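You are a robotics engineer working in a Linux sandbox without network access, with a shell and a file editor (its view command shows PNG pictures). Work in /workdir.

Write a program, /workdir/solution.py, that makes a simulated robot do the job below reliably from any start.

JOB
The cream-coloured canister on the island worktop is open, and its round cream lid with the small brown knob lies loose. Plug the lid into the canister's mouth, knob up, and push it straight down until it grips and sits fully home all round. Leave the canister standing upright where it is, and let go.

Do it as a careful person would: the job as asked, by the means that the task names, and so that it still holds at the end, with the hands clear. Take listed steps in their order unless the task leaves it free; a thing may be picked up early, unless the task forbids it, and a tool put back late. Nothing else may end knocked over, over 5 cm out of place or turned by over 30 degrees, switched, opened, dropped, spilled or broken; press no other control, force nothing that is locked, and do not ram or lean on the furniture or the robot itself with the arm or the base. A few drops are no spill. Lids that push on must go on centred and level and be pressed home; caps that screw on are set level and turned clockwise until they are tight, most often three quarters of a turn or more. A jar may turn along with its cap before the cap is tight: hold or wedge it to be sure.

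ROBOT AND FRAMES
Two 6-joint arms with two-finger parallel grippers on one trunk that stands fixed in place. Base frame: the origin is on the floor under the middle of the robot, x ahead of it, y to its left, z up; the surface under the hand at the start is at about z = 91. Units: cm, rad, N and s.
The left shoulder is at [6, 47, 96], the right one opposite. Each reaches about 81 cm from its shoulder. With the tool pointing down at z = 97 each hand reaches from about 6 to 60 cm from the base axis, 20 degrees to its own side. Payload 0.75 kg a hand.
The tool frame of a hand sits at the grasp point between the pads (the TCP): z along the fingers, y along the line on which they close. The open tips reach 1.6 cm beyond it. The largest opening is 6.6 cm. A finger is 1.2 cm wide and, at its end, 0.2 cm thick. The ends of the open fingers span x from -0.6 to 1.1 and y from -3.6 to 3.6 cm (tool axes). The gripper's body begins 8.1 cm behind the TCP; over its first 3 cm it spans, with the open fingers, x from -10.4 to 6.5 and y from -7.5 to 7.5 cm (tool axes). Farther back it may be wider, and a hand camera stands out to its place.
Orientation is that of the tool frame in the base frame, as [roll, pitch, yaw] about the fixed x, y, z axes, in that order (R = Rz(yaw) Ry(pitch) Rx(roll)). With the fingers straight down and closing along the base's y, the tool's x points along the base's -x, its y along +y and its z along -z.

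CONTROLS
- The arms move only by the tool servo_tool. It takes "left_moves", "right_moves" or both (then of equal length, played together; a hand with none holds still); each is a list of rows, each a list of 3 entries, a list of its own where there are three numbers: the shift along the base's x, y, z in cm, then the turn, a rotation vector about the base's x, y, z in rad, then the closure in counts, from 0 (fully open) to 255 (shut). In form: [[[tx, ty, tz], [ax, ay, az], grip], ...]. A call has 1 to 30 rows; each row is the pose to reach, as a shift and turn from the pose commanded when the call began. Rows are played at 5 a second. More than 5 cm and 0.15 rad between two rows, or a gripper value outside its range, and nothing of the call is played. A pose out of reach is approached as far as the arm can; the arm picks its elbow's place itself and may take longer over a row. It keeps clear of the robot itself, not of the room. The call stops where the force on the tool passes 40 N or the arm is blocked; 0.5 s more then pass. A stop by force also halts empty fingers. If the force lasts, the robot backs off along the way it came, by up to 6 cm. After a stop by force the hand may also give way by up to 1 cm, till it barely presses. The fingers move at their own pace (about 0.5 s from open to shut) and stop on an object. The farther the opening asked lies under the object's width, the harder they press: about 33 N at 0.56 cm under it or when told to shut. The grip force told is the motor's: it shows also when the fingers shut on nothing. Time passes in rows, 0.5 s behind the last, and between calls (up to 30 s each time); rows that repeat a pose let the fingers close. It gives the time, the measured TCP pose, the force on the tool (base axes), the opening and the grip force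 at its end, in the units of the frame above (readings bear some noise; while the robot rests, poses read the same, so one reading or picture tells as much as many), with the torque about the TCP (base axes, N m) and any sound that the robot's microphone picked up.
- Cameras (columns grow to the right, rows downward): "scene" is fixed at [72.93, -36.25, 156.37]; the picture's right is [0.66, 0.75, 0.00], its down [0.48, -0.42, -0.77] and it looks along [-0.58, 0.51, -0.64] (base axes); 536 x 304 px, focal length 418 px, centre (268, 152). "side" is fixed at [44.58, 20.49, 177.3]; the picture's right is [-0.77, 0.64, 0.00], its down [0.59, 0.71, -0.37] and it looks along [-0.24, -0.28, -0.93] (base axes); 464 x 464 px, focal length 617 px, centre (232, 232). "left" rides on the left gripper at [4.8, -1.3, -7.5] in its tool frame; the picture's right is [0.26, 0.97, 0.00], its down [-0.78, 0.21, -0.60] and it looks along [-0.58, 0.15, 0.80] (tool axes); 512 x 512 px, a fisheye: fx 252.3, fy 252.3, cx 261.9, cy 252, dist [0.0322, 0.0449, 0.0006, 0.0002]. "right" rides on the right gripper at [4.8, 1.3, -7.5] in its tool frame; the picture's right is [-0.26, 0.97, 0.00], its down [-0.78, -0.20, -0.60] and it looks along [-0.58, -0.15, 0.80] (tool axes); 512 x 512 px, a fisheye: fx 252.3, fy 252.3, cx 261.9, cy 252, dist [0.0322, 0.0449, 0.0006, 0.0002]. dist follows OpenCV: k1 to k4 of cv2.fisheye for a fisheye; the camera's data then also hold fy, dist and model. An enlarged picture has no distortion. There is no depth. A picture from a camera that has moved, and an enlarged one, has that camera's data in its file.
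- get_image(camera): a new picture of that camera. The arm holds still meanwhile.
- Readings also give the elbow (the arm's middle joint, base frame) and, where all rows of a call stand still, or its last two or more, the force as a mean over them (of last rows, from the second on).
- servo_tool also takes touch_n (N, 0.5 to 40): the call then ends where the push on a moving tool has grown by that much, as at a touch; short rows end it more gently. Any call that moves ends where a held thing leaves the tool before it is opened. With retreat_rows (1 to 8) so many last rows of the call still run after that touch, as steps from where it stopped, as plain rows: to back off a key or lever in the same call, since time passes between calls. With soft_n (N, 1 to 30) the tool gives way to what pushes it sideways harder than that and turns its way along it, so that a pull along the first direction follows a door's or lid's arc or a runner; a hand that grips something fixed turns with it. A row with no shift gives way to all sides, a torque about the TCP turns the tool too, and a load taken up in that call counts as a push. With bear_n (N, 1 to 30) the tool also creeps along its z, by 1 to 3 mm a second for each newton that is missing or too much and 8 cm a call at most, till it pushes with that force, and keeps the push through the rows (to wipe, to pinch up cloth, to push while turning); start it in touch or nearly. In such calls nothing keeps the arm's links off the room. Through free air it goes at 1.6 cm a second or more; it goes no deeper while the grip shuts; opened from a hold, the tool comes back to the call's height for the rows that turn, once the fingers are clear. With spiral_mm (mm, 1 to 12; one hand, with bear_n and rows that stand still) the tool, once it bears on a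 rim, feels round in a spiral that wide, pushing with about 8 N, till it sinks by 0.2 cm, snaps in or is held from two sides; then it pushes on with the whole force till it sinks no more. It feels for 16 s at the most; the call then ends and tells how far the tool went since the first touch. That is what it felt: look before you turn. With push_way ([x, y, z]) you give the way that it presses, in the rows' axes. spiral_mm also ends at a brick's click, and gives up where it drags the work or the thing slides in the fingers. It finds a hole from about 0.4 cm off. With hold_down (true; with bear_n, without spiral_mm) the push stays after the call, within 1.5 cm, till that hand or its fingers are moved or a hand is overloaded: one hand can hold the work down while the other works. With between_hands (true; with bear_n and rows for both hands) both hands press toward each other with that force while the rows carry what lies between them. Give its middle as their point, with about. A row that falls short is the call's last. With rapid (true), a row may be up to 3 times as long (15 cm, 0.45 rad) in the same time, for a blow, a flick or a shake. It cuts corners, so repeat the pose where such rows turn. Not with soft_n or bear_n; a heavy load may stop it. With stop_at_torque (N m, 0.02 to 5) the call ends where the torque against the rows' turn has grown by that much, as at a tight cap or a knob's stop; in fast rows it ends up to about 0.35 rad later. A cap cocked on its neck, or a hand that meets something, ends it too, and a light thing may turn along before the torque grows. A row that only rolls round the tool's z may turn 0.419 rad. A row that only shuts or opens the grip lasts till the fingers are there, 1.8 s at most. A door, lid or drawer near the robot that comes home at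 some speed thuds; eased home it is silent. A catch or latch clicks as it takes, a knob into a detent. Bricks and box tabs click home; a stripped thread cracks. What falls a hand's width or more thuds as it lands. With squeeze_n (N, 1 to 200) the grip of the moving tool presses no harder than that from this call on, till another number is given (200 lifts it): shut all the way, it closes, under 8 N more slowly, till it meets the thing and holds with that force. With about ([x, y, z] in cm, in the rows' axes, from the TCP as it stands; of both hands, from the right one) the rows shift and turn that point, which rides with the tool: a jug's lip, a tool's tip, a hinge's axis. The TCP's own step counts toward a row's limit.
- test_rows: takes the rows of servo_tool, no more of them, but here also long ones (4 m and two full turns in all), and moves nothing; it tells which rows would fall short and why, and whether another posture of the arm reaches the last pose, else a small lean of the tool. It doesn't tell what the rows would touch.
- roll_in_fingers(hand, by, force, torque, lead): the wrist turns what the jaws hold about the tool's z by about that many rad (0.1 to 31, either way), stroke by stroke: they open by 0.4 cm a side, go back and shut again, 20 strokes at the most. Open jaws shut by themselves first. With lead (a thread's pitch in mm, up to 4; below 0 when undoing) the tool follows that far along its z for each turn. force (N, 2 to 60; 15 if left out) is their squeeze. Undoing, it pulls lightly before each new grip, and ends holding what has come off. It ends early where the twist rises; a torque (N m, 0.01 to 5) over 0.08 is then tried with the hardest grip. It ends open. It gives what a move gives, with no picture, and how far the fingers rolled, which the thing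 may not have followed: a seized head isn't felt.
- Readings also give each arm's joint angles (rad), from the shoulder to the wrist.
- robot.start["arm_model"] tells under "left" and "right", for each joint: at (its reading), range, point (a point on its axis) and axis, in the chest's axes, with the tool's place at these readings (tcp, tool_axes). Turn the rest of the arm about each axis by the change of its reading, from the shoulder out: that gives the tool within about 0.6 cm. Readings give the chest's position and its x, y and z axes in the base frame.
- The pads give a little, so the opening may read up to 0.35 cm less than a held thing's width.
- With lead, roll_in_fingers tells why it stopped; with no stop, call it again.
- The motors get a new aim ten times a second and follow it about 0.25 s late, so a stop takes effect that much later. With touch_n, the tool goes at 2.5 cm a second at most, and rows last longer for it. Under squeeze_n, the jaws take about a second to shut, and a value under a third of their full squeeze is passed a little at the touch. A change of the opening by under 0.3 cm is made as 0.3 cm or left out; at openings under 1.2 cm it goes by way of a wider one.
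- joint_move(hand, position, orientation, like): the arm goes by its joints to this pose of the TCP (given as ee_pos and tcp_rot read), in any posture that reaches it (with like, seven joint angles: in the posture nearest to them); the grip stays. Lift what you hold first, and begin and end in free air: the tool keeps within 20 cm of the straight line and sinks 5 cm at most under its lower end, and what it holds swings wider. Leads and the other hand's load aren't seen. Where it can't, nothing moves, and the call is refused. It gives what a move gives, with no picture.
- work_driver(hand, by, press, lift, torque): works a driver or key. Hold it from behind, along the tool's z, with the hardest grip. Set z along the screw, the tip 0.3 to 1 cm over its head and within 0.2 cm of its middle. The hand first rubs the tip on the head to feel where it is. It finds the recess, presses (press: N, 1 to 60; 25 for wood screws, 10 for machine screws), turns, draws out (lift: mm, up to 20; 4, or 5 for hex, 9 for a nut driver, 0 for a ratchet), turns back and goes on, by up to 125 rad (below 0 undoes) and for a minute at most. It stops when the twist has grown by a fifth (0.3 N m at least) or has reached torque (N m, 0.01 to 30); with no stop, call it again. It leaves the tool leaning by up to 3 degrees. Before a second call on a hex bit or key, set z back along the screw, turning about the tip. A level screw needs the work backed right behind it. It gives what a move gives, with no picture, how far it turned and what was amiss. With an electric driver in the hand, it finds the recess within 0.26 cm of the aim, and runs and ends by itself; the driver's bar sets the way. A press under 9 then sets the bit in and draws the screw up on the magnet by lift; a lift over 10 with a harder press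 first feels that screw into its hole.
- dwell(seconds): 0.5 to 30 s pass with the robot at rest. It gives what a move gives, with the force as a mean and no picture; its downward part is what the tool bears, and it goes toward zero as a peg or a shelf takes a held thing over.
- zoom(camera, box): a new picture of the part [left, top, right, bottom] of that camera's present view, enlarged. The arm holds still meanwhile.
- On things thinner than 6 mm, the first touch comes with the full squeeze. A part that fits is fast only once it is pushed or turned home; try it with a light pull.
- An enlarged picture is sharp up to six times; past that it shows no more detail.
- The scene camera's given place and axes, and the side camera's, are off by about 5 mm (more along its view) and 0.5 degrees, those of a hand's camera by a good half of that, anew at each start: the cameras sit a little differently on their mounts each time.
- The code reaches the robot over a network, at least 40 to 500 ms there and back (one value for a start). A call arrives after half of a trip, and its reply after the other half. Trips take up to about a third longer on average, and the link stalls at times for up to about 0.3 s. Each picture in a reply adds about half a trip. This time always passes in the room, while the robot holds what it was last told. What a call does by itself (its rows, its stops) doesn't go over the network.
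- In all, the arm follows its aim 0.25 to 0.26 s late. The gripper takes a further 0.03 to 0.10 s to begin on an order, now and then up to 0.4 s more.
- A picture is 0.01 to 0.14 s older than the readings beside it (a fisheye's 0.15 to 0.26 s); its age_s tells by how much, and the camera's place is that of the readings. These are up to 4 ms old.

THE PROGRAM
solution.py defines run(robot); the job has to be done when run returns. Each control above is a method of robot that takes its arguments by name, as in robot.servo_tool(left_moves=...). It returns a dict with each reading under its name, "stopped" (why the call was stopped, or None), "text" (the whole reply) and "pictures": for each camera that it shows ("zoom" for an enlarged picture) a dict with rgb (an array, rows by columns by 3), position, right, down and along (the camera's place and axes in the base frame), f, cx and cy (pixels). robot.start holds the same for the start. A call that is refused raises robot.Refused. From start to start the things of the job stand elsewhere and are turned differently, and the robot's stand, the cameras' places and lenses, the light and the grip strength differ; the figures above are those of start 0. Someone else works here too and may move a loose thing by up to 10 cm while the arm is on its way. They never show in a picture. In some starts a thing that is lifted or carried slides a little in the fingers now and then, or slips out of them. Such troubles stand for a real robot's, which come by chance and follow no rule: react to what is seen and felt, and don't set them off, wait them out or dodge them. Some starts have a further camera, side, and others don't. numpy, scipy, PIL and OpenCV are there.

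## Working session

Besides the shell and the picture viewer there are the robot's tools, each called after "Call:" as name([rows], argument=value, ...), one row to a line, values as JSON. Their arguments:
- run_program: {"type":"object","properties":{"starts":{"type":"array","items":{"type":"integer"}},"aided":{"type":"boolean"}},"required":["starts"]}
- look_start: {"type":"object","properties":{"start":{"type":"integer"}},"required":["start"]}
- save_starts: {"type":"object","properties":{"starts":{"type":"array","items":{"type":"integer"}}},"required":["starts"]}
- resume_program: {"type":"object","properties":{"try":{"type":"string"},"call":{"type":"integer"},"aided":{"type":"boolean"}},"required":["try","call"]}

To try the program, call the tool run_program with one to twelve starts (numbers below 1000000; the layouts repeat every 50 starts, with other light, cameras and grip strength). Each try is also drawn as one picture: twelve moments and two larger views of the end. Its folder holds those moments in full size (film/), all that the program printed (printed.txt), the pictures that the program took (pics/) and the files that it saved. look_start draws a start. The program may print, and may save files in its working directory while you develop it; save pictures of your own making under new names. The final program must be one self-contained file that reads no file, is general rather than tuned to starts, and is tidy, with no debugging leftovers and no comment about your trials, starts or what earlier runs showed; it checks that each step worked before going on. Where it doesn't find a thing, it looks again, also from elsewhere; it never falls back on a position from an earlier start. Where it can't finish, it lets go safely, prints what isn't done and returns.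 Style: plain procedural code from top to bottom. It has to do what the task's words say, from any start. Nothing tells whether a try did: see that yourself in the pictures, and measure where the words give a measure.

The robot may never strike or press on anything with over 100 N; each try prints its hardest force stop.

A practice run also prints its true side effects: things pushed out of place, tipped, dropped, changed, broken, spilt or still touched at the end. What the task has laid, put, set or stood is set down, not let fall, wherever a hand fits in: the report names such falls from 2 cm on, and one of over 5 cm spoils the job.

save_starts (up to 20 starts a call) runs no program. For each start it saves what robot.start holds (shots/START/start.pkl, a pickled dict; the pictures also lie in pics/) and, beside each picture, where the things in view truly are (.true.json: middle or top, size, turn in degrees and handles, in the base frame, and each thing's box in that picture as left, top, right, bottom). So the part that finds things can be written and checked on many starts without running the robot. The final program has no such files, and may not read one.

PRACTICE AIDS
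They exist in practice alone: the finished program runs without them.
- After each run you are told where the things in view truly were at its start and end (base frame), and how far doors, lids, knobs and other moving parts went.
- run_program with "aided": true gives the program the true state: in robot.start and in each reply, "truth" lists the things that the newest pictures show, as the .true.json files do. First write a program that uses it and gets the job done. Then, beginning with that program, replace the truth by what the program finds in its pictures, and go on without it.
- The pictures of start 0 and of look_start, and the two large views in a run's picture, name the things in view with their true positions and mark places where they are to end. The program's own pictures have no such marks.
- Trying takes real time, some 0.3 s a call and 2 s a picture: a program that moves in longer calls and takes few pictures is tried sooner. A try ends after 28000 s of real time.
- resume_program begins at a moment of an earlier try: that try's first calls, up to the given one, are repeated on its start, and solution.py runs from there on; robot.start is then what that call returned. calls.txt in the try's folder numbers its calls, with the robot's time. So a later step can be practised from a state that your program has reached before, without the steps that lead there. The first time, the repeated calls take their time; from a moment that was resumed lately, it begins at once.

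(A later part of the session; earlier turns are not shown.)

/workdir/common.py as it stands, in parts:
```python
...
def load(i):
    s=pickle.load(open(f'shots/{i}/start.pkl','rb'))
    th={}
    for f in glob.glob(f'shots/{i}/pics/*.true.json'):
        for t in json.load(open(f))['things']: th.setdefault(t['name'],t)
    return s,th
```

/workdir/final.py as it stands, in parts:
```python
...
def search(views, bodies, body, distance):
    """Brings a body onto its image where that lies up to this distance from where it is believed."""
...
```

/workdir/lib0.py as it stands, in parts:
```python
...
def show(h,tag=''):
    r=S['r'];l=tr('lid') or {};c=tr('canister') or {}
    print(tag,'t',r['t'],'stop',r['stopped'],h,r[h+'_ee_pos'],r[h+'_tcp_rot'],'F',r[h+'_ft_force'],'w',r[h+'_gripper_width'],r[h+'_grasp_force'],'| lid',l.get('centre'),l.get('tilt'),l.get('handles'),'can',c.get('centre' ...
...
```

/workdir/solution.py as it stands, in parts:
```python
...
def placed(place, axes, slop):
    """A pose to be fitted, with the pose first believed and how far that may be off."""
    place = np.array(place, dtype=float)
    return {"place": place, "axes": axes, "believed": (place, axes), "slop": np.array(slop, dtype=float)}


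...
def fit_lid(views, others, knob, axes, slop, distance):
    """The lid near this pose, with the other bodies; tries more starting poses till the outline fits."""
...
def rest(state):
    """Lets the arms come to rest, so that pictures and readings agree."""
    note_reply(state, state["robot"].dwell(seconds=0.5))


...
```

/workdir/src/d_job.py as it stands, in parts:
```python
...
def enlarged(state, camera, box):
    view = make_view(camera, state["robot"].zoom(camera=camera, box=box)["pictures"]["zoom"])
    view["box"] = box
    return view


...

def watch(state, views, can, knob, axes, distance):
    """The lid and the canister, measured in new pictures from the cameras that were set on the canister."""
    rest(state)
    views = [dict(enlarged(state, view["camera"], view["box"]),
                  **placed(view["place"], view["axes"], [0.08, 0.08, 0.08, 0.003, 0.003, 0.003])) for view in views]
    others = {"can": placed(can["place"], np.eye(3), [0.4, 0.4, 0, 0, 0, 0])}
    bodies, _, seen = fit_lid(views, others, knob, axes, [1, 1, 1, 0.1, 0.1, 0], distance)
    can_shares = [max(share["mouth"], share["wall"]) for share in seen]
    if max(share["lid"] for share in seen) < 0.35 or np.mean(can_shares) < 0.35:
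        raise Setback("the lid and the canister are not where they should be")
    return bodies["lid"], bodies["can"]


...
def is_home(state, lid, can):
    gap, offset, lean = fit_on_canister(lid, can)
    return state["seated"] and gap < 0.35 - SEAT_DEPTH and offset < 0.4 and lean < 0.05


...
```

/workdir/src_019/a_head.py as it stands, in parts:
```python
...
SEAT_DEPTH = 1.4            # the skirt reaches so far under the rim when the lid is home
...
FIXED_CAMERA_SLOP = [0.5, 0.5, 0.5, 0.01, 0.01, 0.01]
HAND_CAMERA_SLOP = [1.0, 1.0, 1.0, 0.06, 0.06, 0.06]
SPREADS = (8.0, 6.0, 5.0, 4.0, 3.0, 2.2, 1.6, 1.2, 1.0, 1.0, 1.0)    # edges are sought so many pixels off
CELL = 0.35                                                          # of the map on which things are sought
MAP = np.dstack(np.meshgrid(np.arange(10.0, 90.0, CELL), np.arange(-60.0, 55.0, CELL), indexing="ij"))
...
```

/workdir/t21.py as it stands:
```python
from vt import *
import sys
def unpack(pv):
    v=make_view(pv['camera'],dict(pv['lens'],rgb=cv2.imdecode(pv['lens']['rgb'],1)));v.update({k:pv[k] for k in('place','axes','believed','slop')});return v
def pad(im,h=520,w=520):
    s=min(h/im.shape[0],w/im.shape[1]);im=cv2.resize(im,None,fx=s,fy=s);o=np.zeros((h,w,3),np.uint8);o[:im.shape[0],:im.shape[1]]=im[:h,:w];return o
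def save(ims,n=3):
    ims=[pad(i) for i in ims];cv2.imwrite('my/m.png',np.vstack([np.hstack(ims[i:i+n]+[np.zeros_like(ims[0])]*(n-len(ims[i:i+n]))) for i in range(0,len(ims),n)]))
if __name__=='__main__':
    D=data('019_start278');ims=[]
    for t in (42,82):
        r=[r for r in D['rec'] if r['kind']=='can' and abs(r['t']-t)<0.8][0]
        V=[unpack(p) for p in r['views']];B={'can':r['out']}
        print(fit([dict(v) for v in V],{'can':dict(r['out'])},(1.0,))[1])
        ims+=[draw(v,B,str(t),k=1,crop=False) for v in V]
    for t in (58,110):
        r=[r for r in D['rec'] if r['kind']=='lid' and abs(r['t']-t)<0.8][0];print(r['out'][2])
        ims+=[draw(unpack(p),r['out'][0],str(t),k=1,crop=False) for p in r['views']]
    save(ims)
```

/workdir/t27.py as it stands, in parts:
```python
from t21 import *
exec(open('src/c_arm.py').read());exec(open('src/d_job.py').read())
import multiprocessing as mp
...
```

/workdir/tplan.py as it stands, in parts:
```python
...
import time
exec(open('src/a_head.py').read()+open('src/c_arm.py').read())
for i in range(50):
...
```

```bash
cd /workdir; python3 - <<'E'
import pickle
R=pickle.load(open('my/t30.pkl','rb'))
for r in R:
    if r[0]==3 and (r[5]>0.16 or abs(r[6])>0.2) and r[4]<0.9: print(r[1],r[2],round(r[3]),*['%.2f'%x for x in r[4:]])
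E
time python3 t30.py "[(.4,.015,.0005,1),(.2,.015,.0005,1),(.2,.008,.0003,1)]" 017 020
```

```text
False 017_start235 77 0.80 0.22 0.52 0.98 0.03
False 017_start235 96 -0.40 0.19 0.12 0.98 0.01
False 017_start235 99 -1.00 0.20 0.13 0.94 0.01
True 017_start239 108 -0.60 0.08 0.20 0.89 0.02
False 017_start241 79 0.90 0.33 0.36 0.99 0.05
False 017_start241 92 0.40 0.04 0.23 0.99 0.01
False 017_start241 95 0.60 0.22 0.19 0.99 0.03
False 017_start241 103 0.40 0.05 0.25 0.99 0.02
False 017_start241 106 -0.70 0.09 0.23 0.99 0.02
False 017_start241 118 -1.40 0.08 0.23 0.99 0.00
True 017_start245 153 -0.60 0.04 0.21 0.85 0.03
False 020_start265 159 0.10 0.17 0.04 0.63 0.02
False 020_start265 163 -0.20 0.19 0.05 0.62 0.02
False 020_start267 279 -1.40 0.17 0.03 0.79 0.00
False 020_start267 426 -1.00 0.18 0.07 0.79 0.04
(0.4, 0.015, 0.0005, 1) side 52 xy [0.04 0.08 0.09 0.14] z [-0.04  0.07  0.17  0.21] home xy 0.03 z 0.01..0.09 lean 0.007 share 0.59
(0.4, 0.015, 0.0005, 1) none 144 xy [0.05 0.19 0.32 0.66] z [-0.01  0.07  0.17  0.52] home xy 0.55 z -0.05..0.23 lean 0.019 share 0.51
(0.2, 0.015, 0.0005, 1) side 52 xy [0.04 0.08 0.09 0.14] z [-0.04  0.07  0.17  0.21] home xy 0.03 z 0.01..0.09 lean 0.007 share 0.59
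(0.2, 0.015, 0.0005, 1) none 144 xy [0.05 0.16 0.24 0.33] z [-0.01  0.07  0.17  0.52] home xy 0.27 z -0.05..0.23 lean 0.020 share 0.44
(0.2, 0.008, 0.0003, 1) side 52 xy [0.04 0.08 0.09 0.14] z [-0.01  0.07  0.16  0.18] home xy 0.03 z 0.00..0.08 lean 0.008 share 0.60
(0.2, 0.008, 0.0003, 1) none 144 xy [0.05 0.16 0.25 0.33] z [-0.01  0.07  0.16  0.52] home xy 0.28 z -0.05..0.23 lean 0.020 share 0.44
real	4m37.015s
user	8m57.852s
sys	0m0.900s
```

```bash
cd /workdir; cp -r src src_020; python3 - <<'E'
import re
p='src/d_job.py';s=open(p).read()
old=s[s.index('def watch('):s.index('    bodies, _, seen = fit_lid(views, others, knob')]
new='''def look_again(state, view):
    """A new picture of the same part. The camera's fitted pose follows any creep that its arm's readings show."""
    new = enlarged(state, view["camera"], view["box"])
    place, axes = view["believed"]
    new.update(placed(view["place"] + new["place"] - place, view["axes"] @ axes.T @ new["axes"], FITTED_CAMERA_SLOP))
    return new


def watch(state, views, can, knob, axes, distance):
    """The lid and the canister, measured in new pictures from the cameras that were set on the canister."""
    rest(state)
    views = [look_again(state, view) for view in views]
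    others = {"can": placed(can["place"], np.eye(3), [0.1, 0.1, 0, 0, 0, 0])}
'''
s=s.replace(old,new)
s=s.replace('gap < 0.35 - SEAT_DEPTH and offset < 0.4 and lean < 0.05','gap < 0.6 - SEAT_DEPTH and offset < 0.7 and lean < 0.05')
open(p,'w').write(s)
p='src/a_head.py';s=open(p).read()
s=s.replace('HAND_CAMERA_SLOP = [1.0, 1.0, 1.0, 0.06, 0.06, 0.06]\n','HAND_CAMERA_SLOP = [1.0, 1.0, 1.0, 0.06, 0.06, 0.06]\nFITTED_CAMERA_SLOP = [0.015, 0.015, 0.015, 0.0005, 0.0005, 0.0005]\n')
open(p,'w').write(s)
E
sh build.sh; cat src/z_noside.py; cat src/z_noside.py >> solution.py; cat build.sh; cat sm.py; ls runs | sed 's/.*start//' | sort -n | uniq | tr '\n' ' '
```

```text
1164 final.py


_run3 = run
def run(robot):
    robot.start['pictures'].pop('side', None)
    _run3(robot)
cd /workdir/src; cat a_head.py b_fit.py b_find.py c_arm.py d_job.py > ../final.py; cp ../final.py ../solution.py; [ "$1" = final ] || cat z_debug.py >> ../solution.py; cd ..; python3 -m py_compile solution.py; wc -l final.py
import sys,glob,re
for d in sorted(glob.glob(f'runs/{sys.argv[1]}_start*'),key=lambda d:int(d.split('start')[1])):
    try: L=open(d+'/log.txt').read().splitlines()
    except Exception: print(d,'no log');continue
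    o=[];ns=nw=0
    for l in L:
        w=l.split(' |')[0].split()
        if w[1]=='sight': ns+=1
        elif w[1]=='watch': nw+=1
        elif w[1] in('PLAN','SETBACK','HEARD','lay_down'):
            if ns or nw: o.append(f'[s{ns} w{nw}]');ns=nw=0
            o.append(w[0]+':'+(' '.join(w[2:4])+(' R' if w[4]!='None' else '') if w[1]=='PLAN' else 'laid' if w[1]=='lay_down' else ' '.join(w[1:])[:22].upper() if w[1]=='SETBACK' else w[2]))
    print(d[5:],' '.join(o),'END',L[-1].split()[0],L[-1].split('|')[-1])
0 1 2 3 5 9 15 18 21 23 27 30 34 41 43 44 104 106 107 108 110 111 112 113 114 116 217 219 220 222 224 225 226 228 229 231 232 233 235 236 237 238 239 240 241 242 245 246 247 248 249 250 251 252 253 255 256 258 259 261 263 265 266 267 268 271 273 277 278 280 283 294 
```

Call:
run_program(starts=[251,267,265,230,254,257,260,262,264,269,270,272], aided=true)

```text
start 251: the program ran to its end; ended at 103 s after 105 calls; force stops 0; side effects: none; picture: runs/021_start251/film.png
truly, at the start (base frame, cm): canister middle [40.6, -3.7, 97.7], turned -159.0 degrees; lid middle [40.0, 22.0, 93.2], turned 180.0 degrees; candied orange slice middle [65.0, 3.9, 97.1], turned 80.0 degrees; candied orange slice middle [66.0, -0.3, 96.3], turned -53.0 degrees; candied orange slice middle [66.2, 4.5, 96.4], turned 18.0 degrees
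truly, at the end (base frame, cm): canister middle [40.7, -3.7, 97.7], turned -159.0 degrees; lid middle [40.7, -3.7, 105.3], turned -169.0 degrees
truly, parts that move: kitchen scale tare button slides from 0 (shut) to 2 (open) mm: -0 at the start, -0 to -0 on the way, -0 at the end
The lid is home on the canister.

start 267: the program ran to its end; ended at 193 s after 200 calls; force stops 0; side effects: none; picture: runs/021_start267/film.png
truly, at the start (base frame, cm): canister middle [39.0, -17.8, 97.7], turned -77.0 degrees; lid middle [50.0, 12.0, 93.2], turned 180.0 degrees
truly, at the end (base frame, cm): canister middle [39.1, -17.8, 97.7], turned -77.0 degrees; lid middle [39.1, -17.8, 105.3], turned -159.0 degrees
truly, parts that move: kitchen scale tare button slides from 0 (shut) to 2 (open) mm: -0 at the start, -0 to -0 on the way, -0 at the end
Setback: a move was stopped: stopped in row 8 (right hand): the held thing left the tool; the commanded pose is now the measured one.
The lid is home on the canister.

start 265: the program ran to its end; ended at 132 s after 117 calls; force stops 0; side effects: none; picture: runs/021_start265/film.png
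truly, at the start (base frame, cm): canister middle [30.0, -20.1, 97.7], turned -81.0 degrees; kitchen scale tare button middle [58.9, 49.0, 92.9], slid to -0.0 (shut 0.0, open 0.2); lid middle [40.0, 12.0, 93.2], turned 180.0 degrees; wooden tray middle [39.8, 79.5, 94.1], turned -90.0 degrees; candied orange slice middle [65.0, -6.1, 97.1], turned 80.0 degrees; candied orange slice middle [66.0, -10.3, 96.3], turned -53.0 degrees; candied orange slice middle [66.2, -5.5, 96.4], turned 18.0 degrees
truly, at the end (base frame, cm): canister middle [30.0, -20.0, 97.7], turned -81.0 degrees; lid middle [30.0, -20.0, 105.3], turned -161.0 degrees
truly, parts that move: kitchen scale tare button slides from 0 (shut) to 2 (open) mm: -0 at the start, -0 to -0 on the way, -0 at the end
Setback: a move was stopped: stopped in row 6 (right hand): the held thing left the tool; the commanded pose is now the measured one.
The lid is home on the canister.

start 230: the program ran to its end; ended at 102 s after 84 calls; force stops 0; side effects: none; picture: runs/021_start230/film.png
truly, at the start (base frame, cm): canister middle [39.4, -9.6, 97.7], turned 47.0 degrees; lid middle [45.0, 7.0, 93.2], turned 180.0 degrees
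truly, at the end (base frame, cm): canister middle [39.4, -9.7, 97.7], turned 47.0 degrees; lid middle [39.4, -9.7, 105.3], turned -163.0 degrees; kitchen scale tare button middle [63.9, 44.0, 92.9], slid to -0.0 (shut 0.0, open 0.2); wooden tray middle [44.8, 74.5, 94.1], turned -90.0 degrees
truly, parts that move: kitchen scale tare button slides from 0 (shut) to 2 (open) mm: -0 at the start, -0 to -0 on the way, -0 at the end
The lid is home on the canister.

start 254: the program ran to its end; ended at 93 s after 91 calls; force stops 0; side effects: none; picture: runs/021_start254/film.png
truly, at the start (base frame, cm): canister middle [44.9, -30.5, 97.7], turned 96.0 degrees; wooden tray middle [39.8, 69.5, 94.1], turned -90.0 degrees; kitchen scale tare button middle [58.9, 39.0, 92.9], slid to -0.0 (shut 0.0, open 0.2); lid middle [40.0, 2.0, 93.2], turned 180.0 degrees; candied orange slice middle [65.0, -16.1, 97.1], turned 80.0 degrees; candied orange slice middle [66.0, -20.3, 96.3], turned -53.0 degrees; candied orange slice middle [66.1, -15.5, 96.4], turned 18.0 degrees; candied orange slice middle [70.0, -24.4, 96.1], turned -92.0 degrees
truly, at the end (base frame, cm): canister middle [44.9, -30.5, 97.7], turned 96.0 degrees; lid middle [44.9, -30.5, 105.3], turned 146.0 degrees; kitchen scale tare button middle [58.9, 39.0, 92.9], slid to -0.0 (shut 0.0, open 0.2); wooden tray middle [39.8, 69.5, 94.1], turned -90.0 degrees; kitchen scale middle [67.5, 44.5, 91.9], turned -90.0 degrees
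truly, parts that move: kitchen scale tare button slides from 0 (shut) to 2 (open) mm: -0 at the start, -0 to -0 on the way, -0 at the end
The lid is home on the canister.

start 257: the program ran to its end; ended at 144 s after 134 calls; force stops 0; side effects: none; picture: runs/021_start257/film.png
truly, at the start (base frame, cm): canister middle [46.4, -12.1, 97.7], turned 49.0 degrees; lid middle [40.0, 12.0, 93.2], turned 180.0 degrees
truly, at the end (base frame, cm): canister middle [46.4, -12.1, 97.7], turned 49.0 degrees; lid middle [46.4, -12.1, 105.3], turned 154.0 degrees; kitchen scale tare button middle [58.9, 49.0, 92.9], slid to -0.0 (shut 0.0, open 0.2)
truly, parts that move: kitchen scale tare button slides from 0 (shut) to 2 (open) mm: -0 at the start, -0 to -0 on the way, -0 at the end
Setback: a move was stopped: stopped in row 6 (right hand): the held thing left the tool; the commanded pose is now the measured one.
The lid is home on the canister.

start 260: the program ran to its end; ended at 187 s after 195 calls; force stops 0; side effects: none; picture: runs/021_start260/film.png
truly, at the start (base frame, cm): canister middle [52.3, -21.6, 97.7], turned -67.0 degrees; lid middle [45.0, 12.0, 93.2], turned 180.0 degrees
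truly, at the end (base frame, cm): canister middle [52.3, -21.6, 97.7], turned -67.0 degrees; lid middle [52.3, -21.6, 105.3], turned 150.0 degrees; kitchen scale tare button middle [63.9, 49.0, 92.9], slid to -0.0 (shut 0.0, open 0.2)
truly, parts that move: kitchen scale tare button slides from 0 (shut) to 2 (open) mm: -0 at the start, -0 to -0 on the way, -0 at the end
Setback: a move was stopped: stopped in row 6 (right hand): the held thing left the tool; the commanded pose is now the measured one.
Setback: a move was stopped: stopped in row 9 (right hand): the held thing left the tool; the commanded pose is now the measured one.
The lid is home on the canister.

start 262: the program ran to its end; ended at 132 s after 127 calls; force stops 0; side effects: none; picture: runs/021_start262/film.png
truly, at the start (base frame, cm): canister middle [52.9, -20.1, 97.7], turned -34.0 degrees; lid middle [50.0, 12.0, 93.2], turned 180.0 degrees
truly, at the end (base frame, cm): canister middle [52.9, -20.1, 97.7], turned -34.0 degrees; lid middle [52.9, -20.1, 105.3], turned 154.0 degrees
Setback: a move was stopped: stopped in row 5 (left hand): the held thing left the tool; the commanded pose is now the measured one.
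The lid is home on the canister.

start 264: the program ran to its end; ended at 211 s after 148 calls; force stops 0; side effects: none; picture: runs/021_start264/film.png
truly, at the start (base frame, cm): canister middle [49.0, -13.7, 97.7], turned 160.0 degrees; lid middle [50.0, 12.0, 93.2], turned 180.0 degrees
truly, at the end (base frame, cm): canister middle [49.0, -13.7, 97.7], turned 160.0 degrees; lid middle [49.0, -13.7, 105.3], turned 150.0 degrees
The lid is home on the canister.

start 269: the program ran to its end; ended at 89 s after 90 calls; force stops 0; side effects: none; picture: runs/021_start269/film.png
truly, at the start (base frame, cm): canister middle [51.0, -18.5, 97.7], turned -151.0 degrees; kitchen scale tare button middle [58.9, 49.0, 92.9], slid to -0.0 (shut 0.0, open 0.2); pinch bowl middle [45.0, -90.8, 93.1], turned -180.0 degrees; wooden tray middle [39.8, 79.5, 94.1], turned -90.0 degrees; lid middle [40.0, 12.0, 93.2], turned 180.0 degrees; kitchen scale middle [67.5, 54.5, 91.9], turned -90.0 degrees
truly, at the end (base frame, cm): canister middle [51.0, -18.5, 97.7], turned -151.0 degrees; lid middle [51.0, -18.5, 105.3], turned 152.0 degrees; kitchen scale tare button middle [58.9, 49.0, 92.9], slid to -0.0 (shut 0.0, open 0.2)
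truly, parts that move: kitchen scale tare button slides from 0 (shut) to 2 (open) mm: -0 at the start, -0 to -0 on the way, -0 at the end
The lid is home on the canister.

start 270: the program ran to its end; ended at 445 s after 329 calls; force stops 0; side effects: none; picture: runs/021_start270/film.png
truly, at the start (base frame, cm): canister middle [58.5, -19.0, 97.7], turned -31.0 degrees; wooden tray middle [49.8, 79.5, 94.1], turned -90.0 degrees
truly, at the end (base frame, cm): canister middle [58.5, -19.0, 97.7], turned -31.0 degrees; lid middle [58.5, -19.0, 105.3], turned 149.0 degrees
truly, parts that move: kitchen scale tare button slides from 0 (shut) to 2 (open) mm: -0 at the start, -0 to -0 on the way, -0 at the end
Setback: a move was stopped: stopped in row 1 (left hand): the held thing left the tool; the commanded pose is now the measured one.
Setback: a move was stopped: stopped in row 7 (right hand): the held thing left the tool; the commanded pose is now the measured one.
Setback: a move was stopped: stopped in row 7 (right hand): the held thing left the tool; the commanded pose is now the measured one.
Setback: a move was stopped: stopped in row 8 (right hand): the held thing left the tool; the commanded pose is now the measured one.
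Setback: a move was stopped: stopped in row 8 (right hand): the held thing left the tool; the commanded pose is now the measured one.
The lid is home on the canister.

start 272: the program ran to its end; ended at 92 s after 93 calls; force stops 0; side effects: none; picture: runs/021_start272/film.png
truly, at the start (base frame, cm): canister middle [48.8, -8.0, 97.7], turned -162.0 degrees; lid middle [40.0, 12.0, 93.2], turned 180.0 degrees; pinch bowl middle [44.9, -90.8, 93.1], turned 180.0 degrees
truly, at the end (base frame, cm): canister middle [48.8, -8.0, 97.7], turned -162.0 degrees; kitchen scale tare button middle [58.9, 49.0, 92.9], slid to -0.0 (shut 0.0, open 0.2); lid middle [48.8, -8.0, 105.3], turned 161.0 degrees
truly, parts that move: kitchen scale tare button slides from 0 (shut) to 2 (open) mm: -0 at the start, -0 to -0 on the way, -0 at the end
The lid is home on the canister.
```

```bash
cd /workdir; python3 sm.py 021; grep -vE "fit_can|spot_lid" runs/021_start270/log.txt | cut -c1-170 | head -120
```

```text
021_start230 5:left 58 [s4 w7] 83:snap END 98  L[39.4, -9.7, 105.3]/0 C[39.4, -9.7]/0
021_start251 4:left 52 [s4 w11] 85:snap END 99  L[40.7, -3.7, 105.3]/0 C[40.7, -3.7]/0
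021_start254 4:right 40 [s5 w7] 76:snap END 91  L[44.9, -30.5, 105.3]/0 C[44.9, -30.5]/0
021_start257 4:right 46 [s5 w0] 38:SETBACK A MOVE WAS STO 50:right 46 [s4 w8] 126:snap END 141  L[46.4, -12.1, 105.3]/0 C[46.4, -12.1]/0
021_start260 4:right 52 [s4 w0] 33:SETBACK A MOVE WAS STO 43:right 46 [s4 w0] 66:SETBACK A MOVE WAS STO 78:right 40 [s11 w10] 170:snap END 184  L[52.3, -21.6, 105.3]/0 C[52.3, -21.6]/0
021_start262 4:left 40 R [s4 w0] 34:SETBACK A MOVE WAS STO 46:right 52 [s4 w7] 115:snap END 129  L[52.9, -20.1, 105.3]/0 C[52.9, -20.1]/0
021_start264 6:left 40 R [s4 w0] 70:laid 81:right 40 [s4 w10] 188:snap END 208  L[49.0, -13.7, 105.3]/0 C[49.0, -13.7]/0
021_start265 12:right 52 [s4 w0] 39:SETBACK A MOVE WAS STO 50:right 52 [s4 w7] 112:snap END 128  L[30.0, -20.0, 105.3]/0 C[30.0, -20.0]/0
021_start267 4:left 40 R [s4 w0] 54:laid 63:right 52 [s4 w0] 99:thud 99:SETBACK A MOVE WAS STO 109:right 46 [s4 w7] 176:snap END 190  L[39.1, -17.8, 105.3]/0 C[39.1, -17.8]/0
021_start269 4:right 52 [s5 w7] 73:snap END 86  L[51.0, -18.5, 105.3]/0 C[51.0, -18.5]/0
021_start270 6:left 40 R [s4 w0] 41:SETBACK A MOVE WAS STO 56:left 40 R [s4 w0] 108:laid 119:right 46 [s4 w0] 157:SETBACK A MOVE WAS STO 169:right 46 [s4 w0] 202:SETBACK A MOVE WAS STO 214:right 46 [s4 w0] 252:thud 252:SETBACK A MOVE WAS STO 266:right 46 [s7 w0] 312:SETBACK A MOVE WAS STO 326:right 46 [s4 w8] 424:snap END 441  L[58.5, -19.0, 105.3]/0 C[58.5, -19.0]/0
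021_start272 4:right 46 [s4 w8] 76:snap END 89  L[48.8, -8.0, 105.3]/0 C[48.8, -8.0]/0
1 rise left [30.04, 47.0, 115.91] F [-2.0, -0.3, -1.2] w 6.59  C[58.5, -19.0]/0
1 rise right [22.7, -68.13, 114.54] F [1.3, -2.1, 2.9] w 6.59  C[58.5, -19.0]/0
6 PLAN left 40 [43.5  7.4 95.7] 172 C[58.5, -19.0]/0
6 rise right [22.69, -68.13, 114.54] F [1.3, -0.6, 1.9] w 6.59  C[58.5, -19.0]/0
6 rise left [30.04, 47.0, 115.91] F [-1.1, 0.2, -1.4] w 6.59  C[58.5, -19.0]/0
20 approach left [46.71, 14.31, 102.46] F [2.8, -1.0, 7.3] w 6.59  | L[50.0, 12.0, 93.2]/0 C[58.5, -19.0]/0
21  sight [ 3.34 -1.47 -7.26] 81/74/0/0 fing 0.98 | L[50.0, 12.0, 93.2]/0 C[58.5, -19.0]/0
26  sight [ 1.45 -1.34 -2.97] 92/80/0/0 fing 0.98 | L[50.0, 12.0, 93.2]/0 C[58.5, -19.0]/0
29  sight [ 0.53 -0.28 -1.04] 96/71/0/0 fing 0.98 | L[50.0, 12.0, 93.2]/0 C[58.5, -19.0]/0
33  sight [-0.08 -0.07 -0.02] 95/62/0/0 fing 0.98 | L[50.0, 12.0, 93.2]/0 C[58.5, -19.0]/0
36 set_grip left [50.36, 12.78, 95.34] F [-9.0, 7.1, 1.9] w 1.96  | L[50.2, 12.2, 93.2]/0 C[58.5, -19.0]/0
41 SETBACK a move was stopped: stopped in row 1 (left hand): the held thing left the tool; the commanded pose is now the measured one ['g', 'lay_down', 'travel', 'play_ro
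44 set_grip left [50.24, 12.59, 97.68] F [-0.5, 0.8, 0.8] w 3.4  | L[50.1, 12.2, 93.2]/0 C[58.5, -19.0]/0
49 set_grip left [50.22, 12.55, 98.81] F [15.6, -12.0, 0.1] w 6.59  | L[50.1, 12.2, 93.2]/0 C[58.5, -19.0]/0
50 let_go left [46.95, 15.17, 106.36] F [11.9, -8.0, -1.6] w 6.59  | L[50.1, 12.2, 93.2]/0 C[58.5, -19.0]/0
52 rise left [46.95, 15.17, 113.1] F [-1.6, -0.8, -7.5] w 6.59  | L[50.1, 12.2, 93.2]/0 C[58.5, -19.0]/0
52 rise right [22.68, -68.11, 114.56] F [0.4, 0.1, 0.2] w 6.59  | L[50.1, 12.2, 93.2]/0 C[58.5, -19.0]/0
56 PLAN left 40 [47.7  5.2 95.7] 209 | L[50.1, 12.2, 93.2]/0 C[58.5, -19.0]/0
56 rise right [22.68, -68.11, 114.57] F [0.3, 0.4, 0.2] w 6.59  | L[50.1, 12.2, 93.2]/0 C[58.5, -19.0]/0
56 rise left [46.93, 15.16, 113.41] F [-0.3, -0.3, -6.0] w 6.59  | L[50.1, 12.2, 93.2]/0 C[58.5, -19.0]/0
67 approach left [46.44, 14.9, 103.04] F [1.1, -1.4, 7.8] w 6.59  | L[50.1, 12.2, 93.2]/0 C[58.5, -19.0]/0
69  sight [ 3.68 -1.82 -7.95] 80/71/0/0 fing 0.98 | L[50.1, 12.2, 93.2]/0 C[58.5, -19.0]/0
73  sight [ 1.47 -1.27 -3.04] 92/80/0/0 fing 0.98 | L[50.1, 12.2, 93.2]/0 C[58.5, -19.0]/0
77  sight [ 0.5  -0.52 -0.83] 96/67/0/0 fing 0.98 | L[50.1, 12.2, 93.2]/0 C[58.5, -19.0]/0
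81  sight [ 0.   -0.02  0.03] 95/61/0/0 fing 0.98 | L[50.1, 12.2, 93.2]/0 C[58.5, -19.0]/0
84 set_grip left [50.19, 12.78, 95.24] F [-11.9, 8.8, 0.5] w 1.96  | L[50.1, 12.2, 93.2]/0 C[58.5, -19.0]/0
101 set_grip left [47.59, 5.18, 95.03] F [-1.6, 0.4, 4.5] w 3.44  | L[47.5, 4.5, 93.2]/0 C[58.5, -19.0]/0
106 set_grip left [47.76, 5.11, 96.33] F [6.1, -5.8, -6.0] w 6.55  | L[47.5, 4.5, 93.2]/0 C[58.5, -19.0]/0
108 let_go left [45.05, 7.92, 104.22] F [11.7, -12.0, 0.7] w 6.55  | L[47.5, 4.5, 93.2]/0 C[58.5, -19.0]/0
108 lay_down left [45.05, 7.92, 104.22] F [11.7, -12.0, 0.7] w 6.55  | L[47.5, 4.5, 93.2]/0 C[58.5, -19.0]/0
109 rise left [45.02, 7.95, 113.55] F [-3.5, 4.0, -8.8] w 6.55  | L[47.5, 4.5, 93.2]/0 C[58.5, -19.0]/0
115 rise left [32.11, 42.14, 120.03] F [8.9, -3.0, 7.4] w 6.55  | L[47.5, 4.5, 93.2]/0 C[58.5, -19.0]/0
115 rise right [22.67, -68.1, 114.59] F [0.4, -0.6, 0.3] w 6.59  | L[47.5, 4.5, 93.2]/0 C[58.5, -19.0]/0
119 PLAN right 46 None 182 | L[47.5, 4.5, 93.2]/0 C[58.5, -19.0]/0
119 rise left [32.06, 42.18, 119.97] F [6.9, -2.9, 5.5] w 6.55  | L[47.5, 4.5, 93.2]/0 C[58.5, -19.0]/0
119 rise right [22.67, -68.1, 114.59] F [-0.3, 0.2, 0.1] w 6.59  | L[47.5, 4.5, 93.2]/0 C[58.5, -19.0]/0
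137 approach right [44.3, 0.91, 101.93] F [1.1, 1.5, 6.6] w 6.59  | L[47.5, 4.5, 93.2]/0 C[58.5, -19.0]/0
139  sight [ 3.53  1.94 -7.55] 90/86/0/0 fing 0.94 | L[47.5, 4.5, 93.2]/0 C[58.5, -19.0]/0
143  sight [ 1.7   1.8  -2.82] 98/72/0/0 fing 0.94 | L[47.5, 4.5, 93.2]/0 C[58.5, -19.0]/0
147  sight [ 0.43  0.46 -0.73] 97/70/0/0 fing 0.94 | L[47.5, 4.5, 93.2]/0 C[58.5, -19.0]/0
151  sight [-0.    0.07 -0.03] 80/71/0/0 fing 0.94 | L[47.5, 4.5, 93.2]/0 C[58.5, -19.0]/0
154 set_grip right [48.32, 3.08, 94.76] F [-9.4, -9.2, 1.4] w 1.99  | L[47.6, 4.5, 93.2]/0 C[58.5, -19.0]/0
157 SETBACK a move was stopped: stopped in row 7 (right hand): the held thing left the tool; the commanded pose is now the measured one ['g', 'rise', 'travel', 'play_rows
158 rise left [31.81, 42.23, 120.06] F [0.9, 0.4, 2.2] w 6.55  | L[46.4, 2.9, 93.2]/0 C[58.5, -19.0]/0
160 set_grip right [46.28, 0.44, 107.18] F [-0.5, -1.1, -1.5] w 3.4  | L[46.4, 2.9, 93.2]/0 C[58.5, -19.0]/0
163 set_grip right [46.31, 0.52, 107.96] F [-12.0, -14.5, -7.0] w 6.59  | L[46.4, 2.9, 93.2]/0 C[58.5, -19.0]/0
164 let_go right [43.82, -2.46, 112.82] F [12.6, 14.3, 3.5] w 6.59  | L[46.4, 2.9, 93.2]/0 C[58.5, -19.0]/0
164 rise right [43.82, -2.46, 112.82] F [12.6, 14.3, 3.5] w 6.59  | L[46.4, 2.9, 93.2]/0 C[58.5, -19.0]/0
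169 PLAN right 46 None 182 | L[46.4, 2.9, 93.2]/0 C[58.5, -19.0]/0
169 rise left [31.82, 42.23, 120.02] F [-0.2, 0.7, 0.4] w 6.55  | L[46.4, 2.9, 93.2]/0 C[58.5, -19.0]/0
169 rise right [43.79, -2.55, 112.91] F [10.4, 12.0, 2.1] w 6.59  | L[46.4, 2.9, 93.2]/0 C[58.5, -19.0]/0
179 approach right [42.7, -1.32, 102.51] F [7.0, 8.2, 3.3] w 6.59  | L[46.4, 2.9, 93.2]/0 C[58.5, -19.0]/0
181  sight [ 4.03  2.49 -8.23] 88/88/0/0 fing 0.94 | L[46.4, 2.9, 93.2]/0 C[58.5, -19.0]/0
187  sight [ 1.54  1.9  -2.56] 97/69/0/0 fing 0.94 | L[46.4, 2.9, 93.2]/0 C[58.5, -19.0]/0
191  sight [ 0.58  0.62 -0.81] 97/71/0/0 fing 0.94 | L[46.4, 2.9, 93.2]/0 C[58.5, -19.0]/0
197  sight [ 0.01 -0.13 -0.14] 97/70/0/0 fing 0.94 | L[46.4, 2.9, 93.2]/0 C[58.5, -19.0]/0
199 set_grip right [47.13, 1.6, 94.92] F [6.2, 6.2, -0.1] w 1.99  | L[46.3, 2.9, 93.2]/0 C[58.5, -19.0]/0
202 SETBACK a move was stopped: stopped in row 7 (right hand): the held thing left the tool; the commanded pose is now the measured one ['g', 'rise', 'travel', 'play_rows
203 rise left [31.83, 42.23, 120.02] F [-0.6, 0.6, 0.3] w 6.55  | L[46.1, 1.3, 93.2]/0 C[58.5, -19.0]/0
205 set_grip right [46.02, 0.33, 109.95] F [-5.9, -6.7, -4.2] w 3.4  | L[46.1, 1.3, 93.2]/0 C[58.5, -19.0]/0
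208 set_grip right [46.09, 0.43, 110.69] F [-7.5, -9.3, -3.9] w 6.59  | L[46.1, 1.3, 93.2]/0 C[58.5, -19.0]/0
210 let_go right [43.51, -2.68, 114.98] F [1.4, 2.6, -6.7] w 6.59  | L[46.1, 1.3, 93.2]/0 C[58.5, -19.0]/0
210 rise right [43.51, -2.68, 114.98] F [1.4, 2.6, -6.7] w 6.59  | L[46.1, 1.3, 93.2]/0 C[58.5, -19.0]/0
214 PLAN right 46 None 173 | L[46.1, 1.3, 93.2]/0 C[58.5, -19.0]/0
214 rise left [31.83, 42.23, 120.02] F [0.8, -0.1, 1.1] w 6.55  | L[46.1, 1.3, 93.2]/0 C[58.5, -19.0]/0
214 rise right [43.5, -2.77, 115.26] F [3.6, 5.1, -3.7] w 6.59  | L[46.1, 1.3, 93.2]/0 C[58.5, -19.0]/0
225 approach right [42.26, -2.9, 103.4] F [3.2, 2.2, 6.1] w 6.59  | L[46.1, 1.3, 93.2]/0 C[58.5, -19.0]/0
226  sight [ 4.04  2.55 -9.1 ] 83/88/0/0 fing 0.94 | L[46.1, 1.3, 93.2]/0 C[58.5, -19.0]/0
234  sight [ 2.05  2.17 -1.9 ] 97/69/0/0 fing 0.94 | L[46.1, 1.3, 93.2]/0 C[58.5, -19.0]/0
241  sight [ 0.45  0.64 -0.75] 97/71/0/0 fing 0.94 | L[46.1, 1.3, 93.2]/0 C[58.5, -19.0]/0
245  sight [ 0.01 -0.1   0.06] 76/74/0/0 fing 0.94 | L[46.1, 1.3, 93.2]/0 C[58.5, -19.0]/0
248 set_grip right [47.0, 0.16, 94.81] F [-0.9, -2.7, 3.7] w 1.99  | L[46.1, 1.4, 93.2]/0 C[58.5, -19.0]/0
252 HEARD thud  ft | L[47.0, -0.4, 93.2]/0 C[58.5, -19.0]/0
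252 SETBACK a move was stopped: stopped in row 8 (right hand): the held thing left the tool; the commanded pose is now the measured one ['g', 'rise', 'travel', 'play_rows
253 rise left [31.83, 42.23, 120.02] F [-0.6, 0.4, -0.1] w 6.55  | L[47.0, -0.4, 93.2]/0 C[58.5, -19.0]/0
255 set_grip right [46.48, -0.39, 110.88] F [-0.6, -1.6, -0.3] w 3.4  | L[47.0, -0.4, 93.2]/0 C[58.5, -19.0]/0
260 set_grip right [46.53, -0.33, 111.84] F [-0.9, -0.9, -0.9] w 6.59  | L[47.0, -0.4, 93.2]/0 C[58.5, -19.0]/0
262 let_go right [43.57, -3.89, 118.8] F [1.9, 2.2, -6.4] w 6.59  | L[47.0, -0.4, 93.2]/0 C[58.5, -19.0]/0
262 rise right [43.57, -3.89, 118.8] F [1.9, 2.2, -6.4] w 6.59  | L[47.0, -0.4, 93.2]/0 C[58.5, -19.0]/0
266 PLAN right 46 None 173 | L[47.0, -0.4, 93.2]/0 C[58.5, -19.0]/0
266 rise left [31.83, 42.23, 120.02] F [-0.1, 0.5, -0.6] w 6.55  | L[47.0, -0.4, 93.2]/0 C[58.5, -19.0]/0
266 rise right [43.53, -3.91, 119.07] F [3.7, 4.6, -3.8] w 6.59  | L[47.0, -0.4, 93.2]/0 C[58.5, -19.0]/0
276 approach right [43.01, -4.61, 103.43] F [2.2, 2.2, 5.3] w 6.59  | L[47.0, -0.4, 93.2]/0 C[58.5, -19.0]/0
278  sight [ 4.14  2.53 -9.15] 85/87/0/0 fing 0.94 | L[47.0, -0.4, 93.2]/0 C[58.5, -19.0]/0
284  sight [ 1.76  1.8  -2.61] 97/72/0/0 fing 0.94 | L[47.0, -0.4, 93.2]/0 C[58.5, -19.0]/0
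288  sight [ 0.56  0.67 -0.55] 97/69/0/0 fing 0.94 | L[47.0, -0.4, 93.2]/0 C[58.5, -19.0]/0
292  sight [ 0.09 -0.06  0.25] 41/73/0/0 fing 0.94 | L[47.0, -0.4, 93.2]/0 C[58.5, -19.0]/0
298  sight [-0.03 -0.04 -0.25] 97/74/0/0 fing 0.94 | L[47.0, -0.4, 93.2]/0 C[58.5, -19.0]/0
303  sight [0.15 0.07 0.19] 41/74/0/0 fing 0.94 | L[47.0, -0.4, 93.2]/0 C[58.5, -19.0]/0
306  sight [-0.05 -0.05 -0.02] 77/74/0/0 fing 0.94 | L[47.0, -0.4, 93.2]/0 C[58.5, -19.0]/0
309 set_grip right [47.79, -1.71, 94.75] F [-7.5, -6.6, 1.7] w 1.99  | L[47.0, -0.4, 93.2]/0 C[58.5, -19.0]/0
312 SETBACK a move was stopped: stopped in row 8 (right hand): the held thing left the tool; the commanded pose is now the measured one ['g', 'rise', 'travel', 'play_rows
313 rise left [31.83, 42.23, 120.02] F [0.0, -0.1, -0.2] w 6.55  | L[47.7, -2.5, 93.2]/0 C[58.5, -19.0]/0
315 set_grip right [47.68, -1.85, 110.12] F [-6.6, -7.8, -6.7] w 3.4  | L[47.7, -2.5, 93.2]/0 C[58.5, -19.0]/0
320 set_grip right [47.66, -1.89, 111.35] F [10.2, 11.1, 3.2] w 6.59  | L[47.7, -2.5, 93.2]/0 C[58.5, -19.0]/0
322 let_go right [44.83, -5.38, 118.3] F [1.4, 3.6, -7.2] w 6.59  | L[47.7, -2.5, 93.2]/0 C[58.5, -19.0]/0
322 rise right [44.83, -5.38, 118.3] F [1.4, 3.6, -7.2] w 6.59  | L[47.7, -2.5, 93.2]/0 C[58.5, -19.0]/0
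326 PLAN right 46 None 173 | L[47.7, -2.5, 93.2]/0 C[58.5, -19.0]/0
326 rise left [31.83, 42.23, 120.02] F [-0.9, 0.2, 0.0] w 6.55  | L[47.7, -2.5, 93.2]/0 C[58.5, -19.0]/0
326 rise right [44.8, -5.46, 118.64] F [3.8, 5.5, -3.1] w 6.59  | L[47.7, -2.5, 93.2]/0 C[58.5, -19.0]/0
336 approach right [43.77, -6.69, 103.47] F [1.0, -0.3, 6.4] w 6.59  | L[47.7, -2.5, 93.2]/0 C[58.5, -19.0]/0
338  sight [ 4.1   2.61 -9.14] 84/86/0/0 fing 0.94 | L[47.7, -2.5, 93.2]/0 C[58.5, -19.0]/0
343  sight [ 2.03  1.69 -2.63] 97/70/0/0 fing 0.94 | L[47.7, -2.5, 93.2]/0 C[58.5, -19.0]/0
347  sight [ 0.46  0.45 -0.87] 97/75/0/0 fing 0.94 | L[47.7, -2.5, 93.2]/0 C[58.5, -19.0]/0
352  sight [-0.1  -0.12  0.03] 61/74/0/0 fing 0.94 | L[47.7, -2.5, 93.2]/0 C[58.5, -19.0]/0
354 set_grip right [48.57, -3.59, 94.8] F [-6.5, -7.8, 1.0] w 1.99  | L[47.7, -2.4, 93.2]/0 C[58.5, -19.0]/0
362 rise right [48.43, -3.86, 112.71] F [7.2, 5.2, 6.7] w 1.99  | L[47.9, -2.9, 111.1]/0 C[58.5, -19.0]/0
368 rise left [31.83, 42.23, 120.02] F [0.1, 0.5, -0.5] w 6.55  | L[58.6, -31.3, 110.5]/1 C[58.5, -19.0]/0
381 carry_over right [57.53, -19.59, 116.02] F [-17.4, -9.7, -12.5] w 1.99  | L[57.2, -18.8, 114.5]/2 C[58.5, -19.0]/0
383  watch gap 7.82 off 1.24 lean 2.1 err [ 0.02 -0.04  0.02] 5/92/97/88 48/64/97/86 | L[57.2, -18.7, 114.5]/2 C[58.5, -19.0]/0
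390  watch gap 2.78 off 0.07 lean 0.3 err [ 0.06 -0.03  0.08] 12/97/97/87 48/73/98/86 | L[58.4, -19.0, 109.4]/0 C[58.5, -19.0]/0
395  watch gap 1.27 off 0.04 lean 0.4 err [-0.01 -0.06  0.07] 10/94/97/88 48/71/98/86 | L[58.5, -18.9, 107.9]/0 C[58.5, -19.0]/0
399  watch gap 0.74 off 0.10 lean 0.6 err [0.01 0.01 0.04] 10/94/95/87 52/64/0/86 | L[58.5, -19.1, 107.4]/1 C[58.5, -19.0]/0
404  watch gap 0.70 off 0.08 lean 0.9 err [-0.08  0.07  0.1 ] 10/93/95/87 48/66/95/91 | L[58.6, -19.0, 107.3]/1 C[58.5, -19.0]/0
408  watch gap -0.05 off 0.11 lean 1.1 err [-0.01  0.    0.05] 9/74/0/88 44/61/0/97 | L[58.6, -19.1, 106.6]/1 C[58.5, -19.0]/0
414  watch gap -0.50 off 0.05 lean 1.1 err [-0.04  0.07  0.1 ] 9/65/0/86 47/60/0/97 | L[58.6, -19.1, 106.1]/1 C[58.5, -19.0]/0
420  watch gap -0.94 off 0.06 lean 2.1 err [ 0.09 -0.07  0.16] 13/65/0/83 48/55/0/97 | L[58.5, -18.9, 105.6]/1 C[58.5, -19.0]/0
424 HEARD snap  ft | L[58.6, -18.9, 105.3]/1 C[58.6, -18.9]/0
427 set_grip right [59.04, -19.6, 106.67] F [8.7, 5.5, 9.8] w 3.5 snap | L[58.5, -18.9, 105.3]/0 C[58.5, -19.0]/0
432 set_grip right [59.06, -19.6, 107.88] F [2.0, 0.6, -2.4] w 6.59 snap | L[58.5, -19.0, 105.3]/0 C[58.5, -19.0]/0
```

View /workdir/runs/021_start270/film.png

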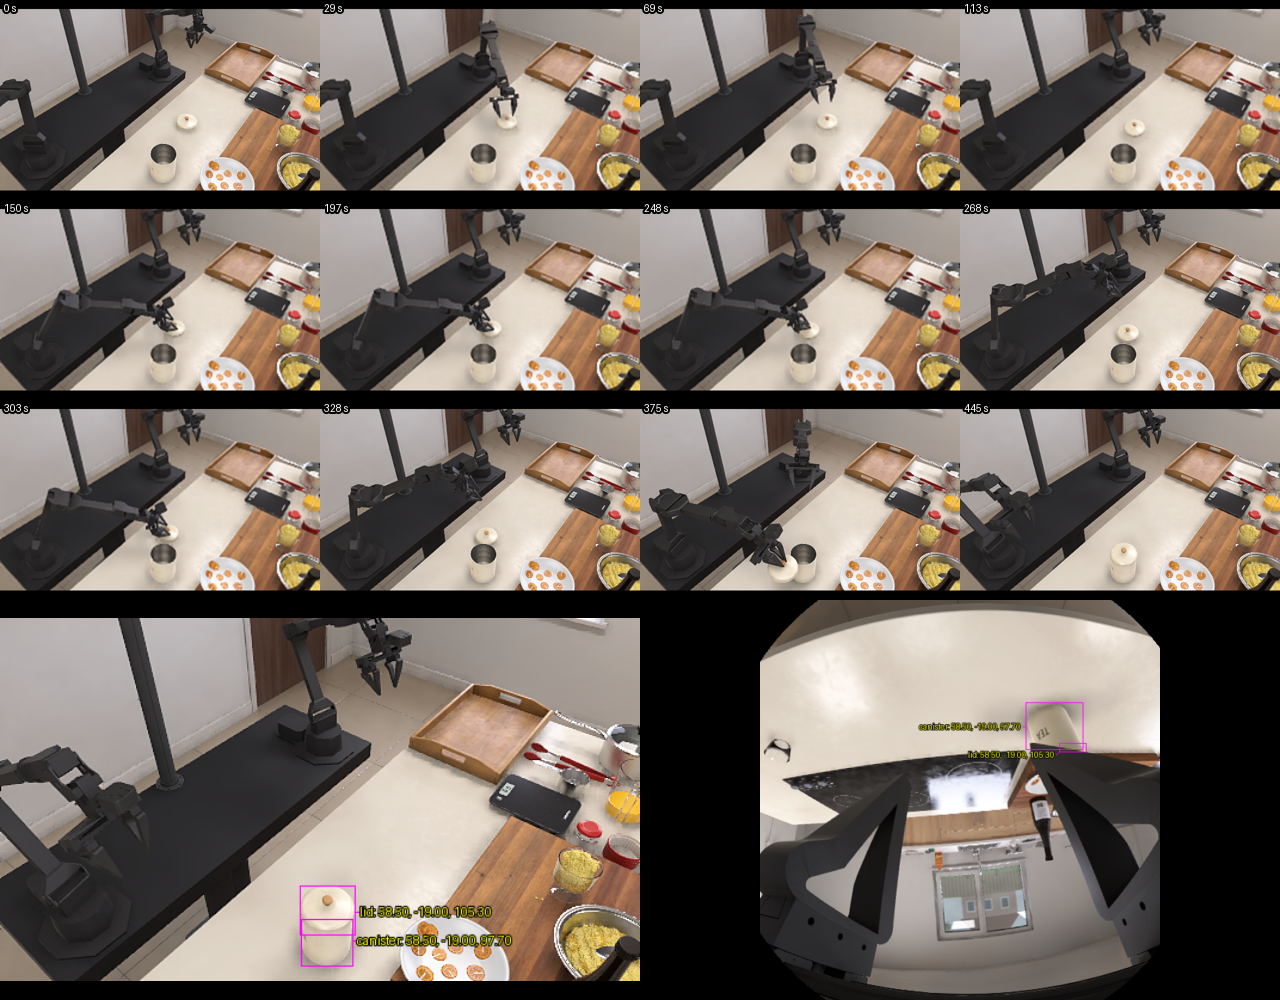

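```bash
cd /workdir; cat > t31.py <<'E'
import glob,re,numpy as np
rows=[];per={}
for f in sorted(glob.glob('runs/0*_start*/log.txt')):
    run=f[5:8]
    if run<'014' or run=='018': continue
    L=open(f).read().splitlines();tilt=None;res=None;cur=None;seq=''
    for l in L:
        w=l.split(' |')[0].split()
        if len(w)<2: continue
        if w[1]=='PLAN': tilt=float(w[3])
        if w[1]=='sight': res=[float(x) for x in re.search(r'\[(.*?)\]',l).group(1).split()]
        if w[1]=='set_grip':
            wd=float(w[w.index('w')+1])
            if 1.4<wd<2.5: cur=[w[2]=='left',tilt,*res,wd,0,int(f.split('start')[1].split('/')[0])];rows.append(cur);seq+='o'
        if w[1]=='SETBACK' and 'left the tool' in l and cur: cur[6]=1;seq=seq[:-1]+'X'
    per[f[5:-8]]=seq
R=np.array(rows,float);print(len(R),R[:,6].sum())
for n,i in zip(['left','tilt','rx','ry','rz','width'],range(6)):
    print(n,[ (R[R[:,6]==s,i].mean().round(3),R[R[:,6]==s,i].std().round(3)) for s in (0,1)])
for t in np.unique(R[:,1]): print(t,(R[:,1]==t).sum(),R[R[:,1]==t,6].sum())
print({k:v for k,v in per.items() if 'X' in v}); print(len(per))
E
python3 t31.py
```

```text
143 25.0
left [(np.float64(0.458), np.float64(0.498)), (np.float64(0.12), np.float64(0.325))]
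tilt [(np.float64(45.949), np.float64(6.224)), (np.float64(47.68), np.float64(4.333))]
rx [(np.float64(-0.019), np.float64(0.063)), (np.float64(-0.042), np.float64(0.052))]
ry [(np.float64(-0.007), np.float64(0.074)), (np.float64(-0.05), np.float64(0.069))]
rz [(np.float64(0.013), np.float64(0.073)), (np.float64(-0.026), np.float64(0.08))]
width [(np.float64(1.973), np.float64(0.032)), (np.float64(1.98), np.float64(0.018))]
34.0 4 0.0
40.0 44 4.0
46.0 47 10.0
52.0 40 11.0
58.0 6 0.0
64.0 2 0.0
{'014_start18': 'oXo', '015_start107': 'Xo', '017_start248': 'Xo', '019_start249': 'Xo', '019_start255': 'XXo', '020_start259': 'oXXXo', '020_start263': 'Xo', '020_start265': 'XXo', '020_start267': 'oXXoo', '021_start257': 'Xo', '021_start260': 'XXo', '021_start262': 'Xo', '021_start265': 'Xo', '021_start267': 'oXo', '021_start270': 'XoXXXXo'}
84
```

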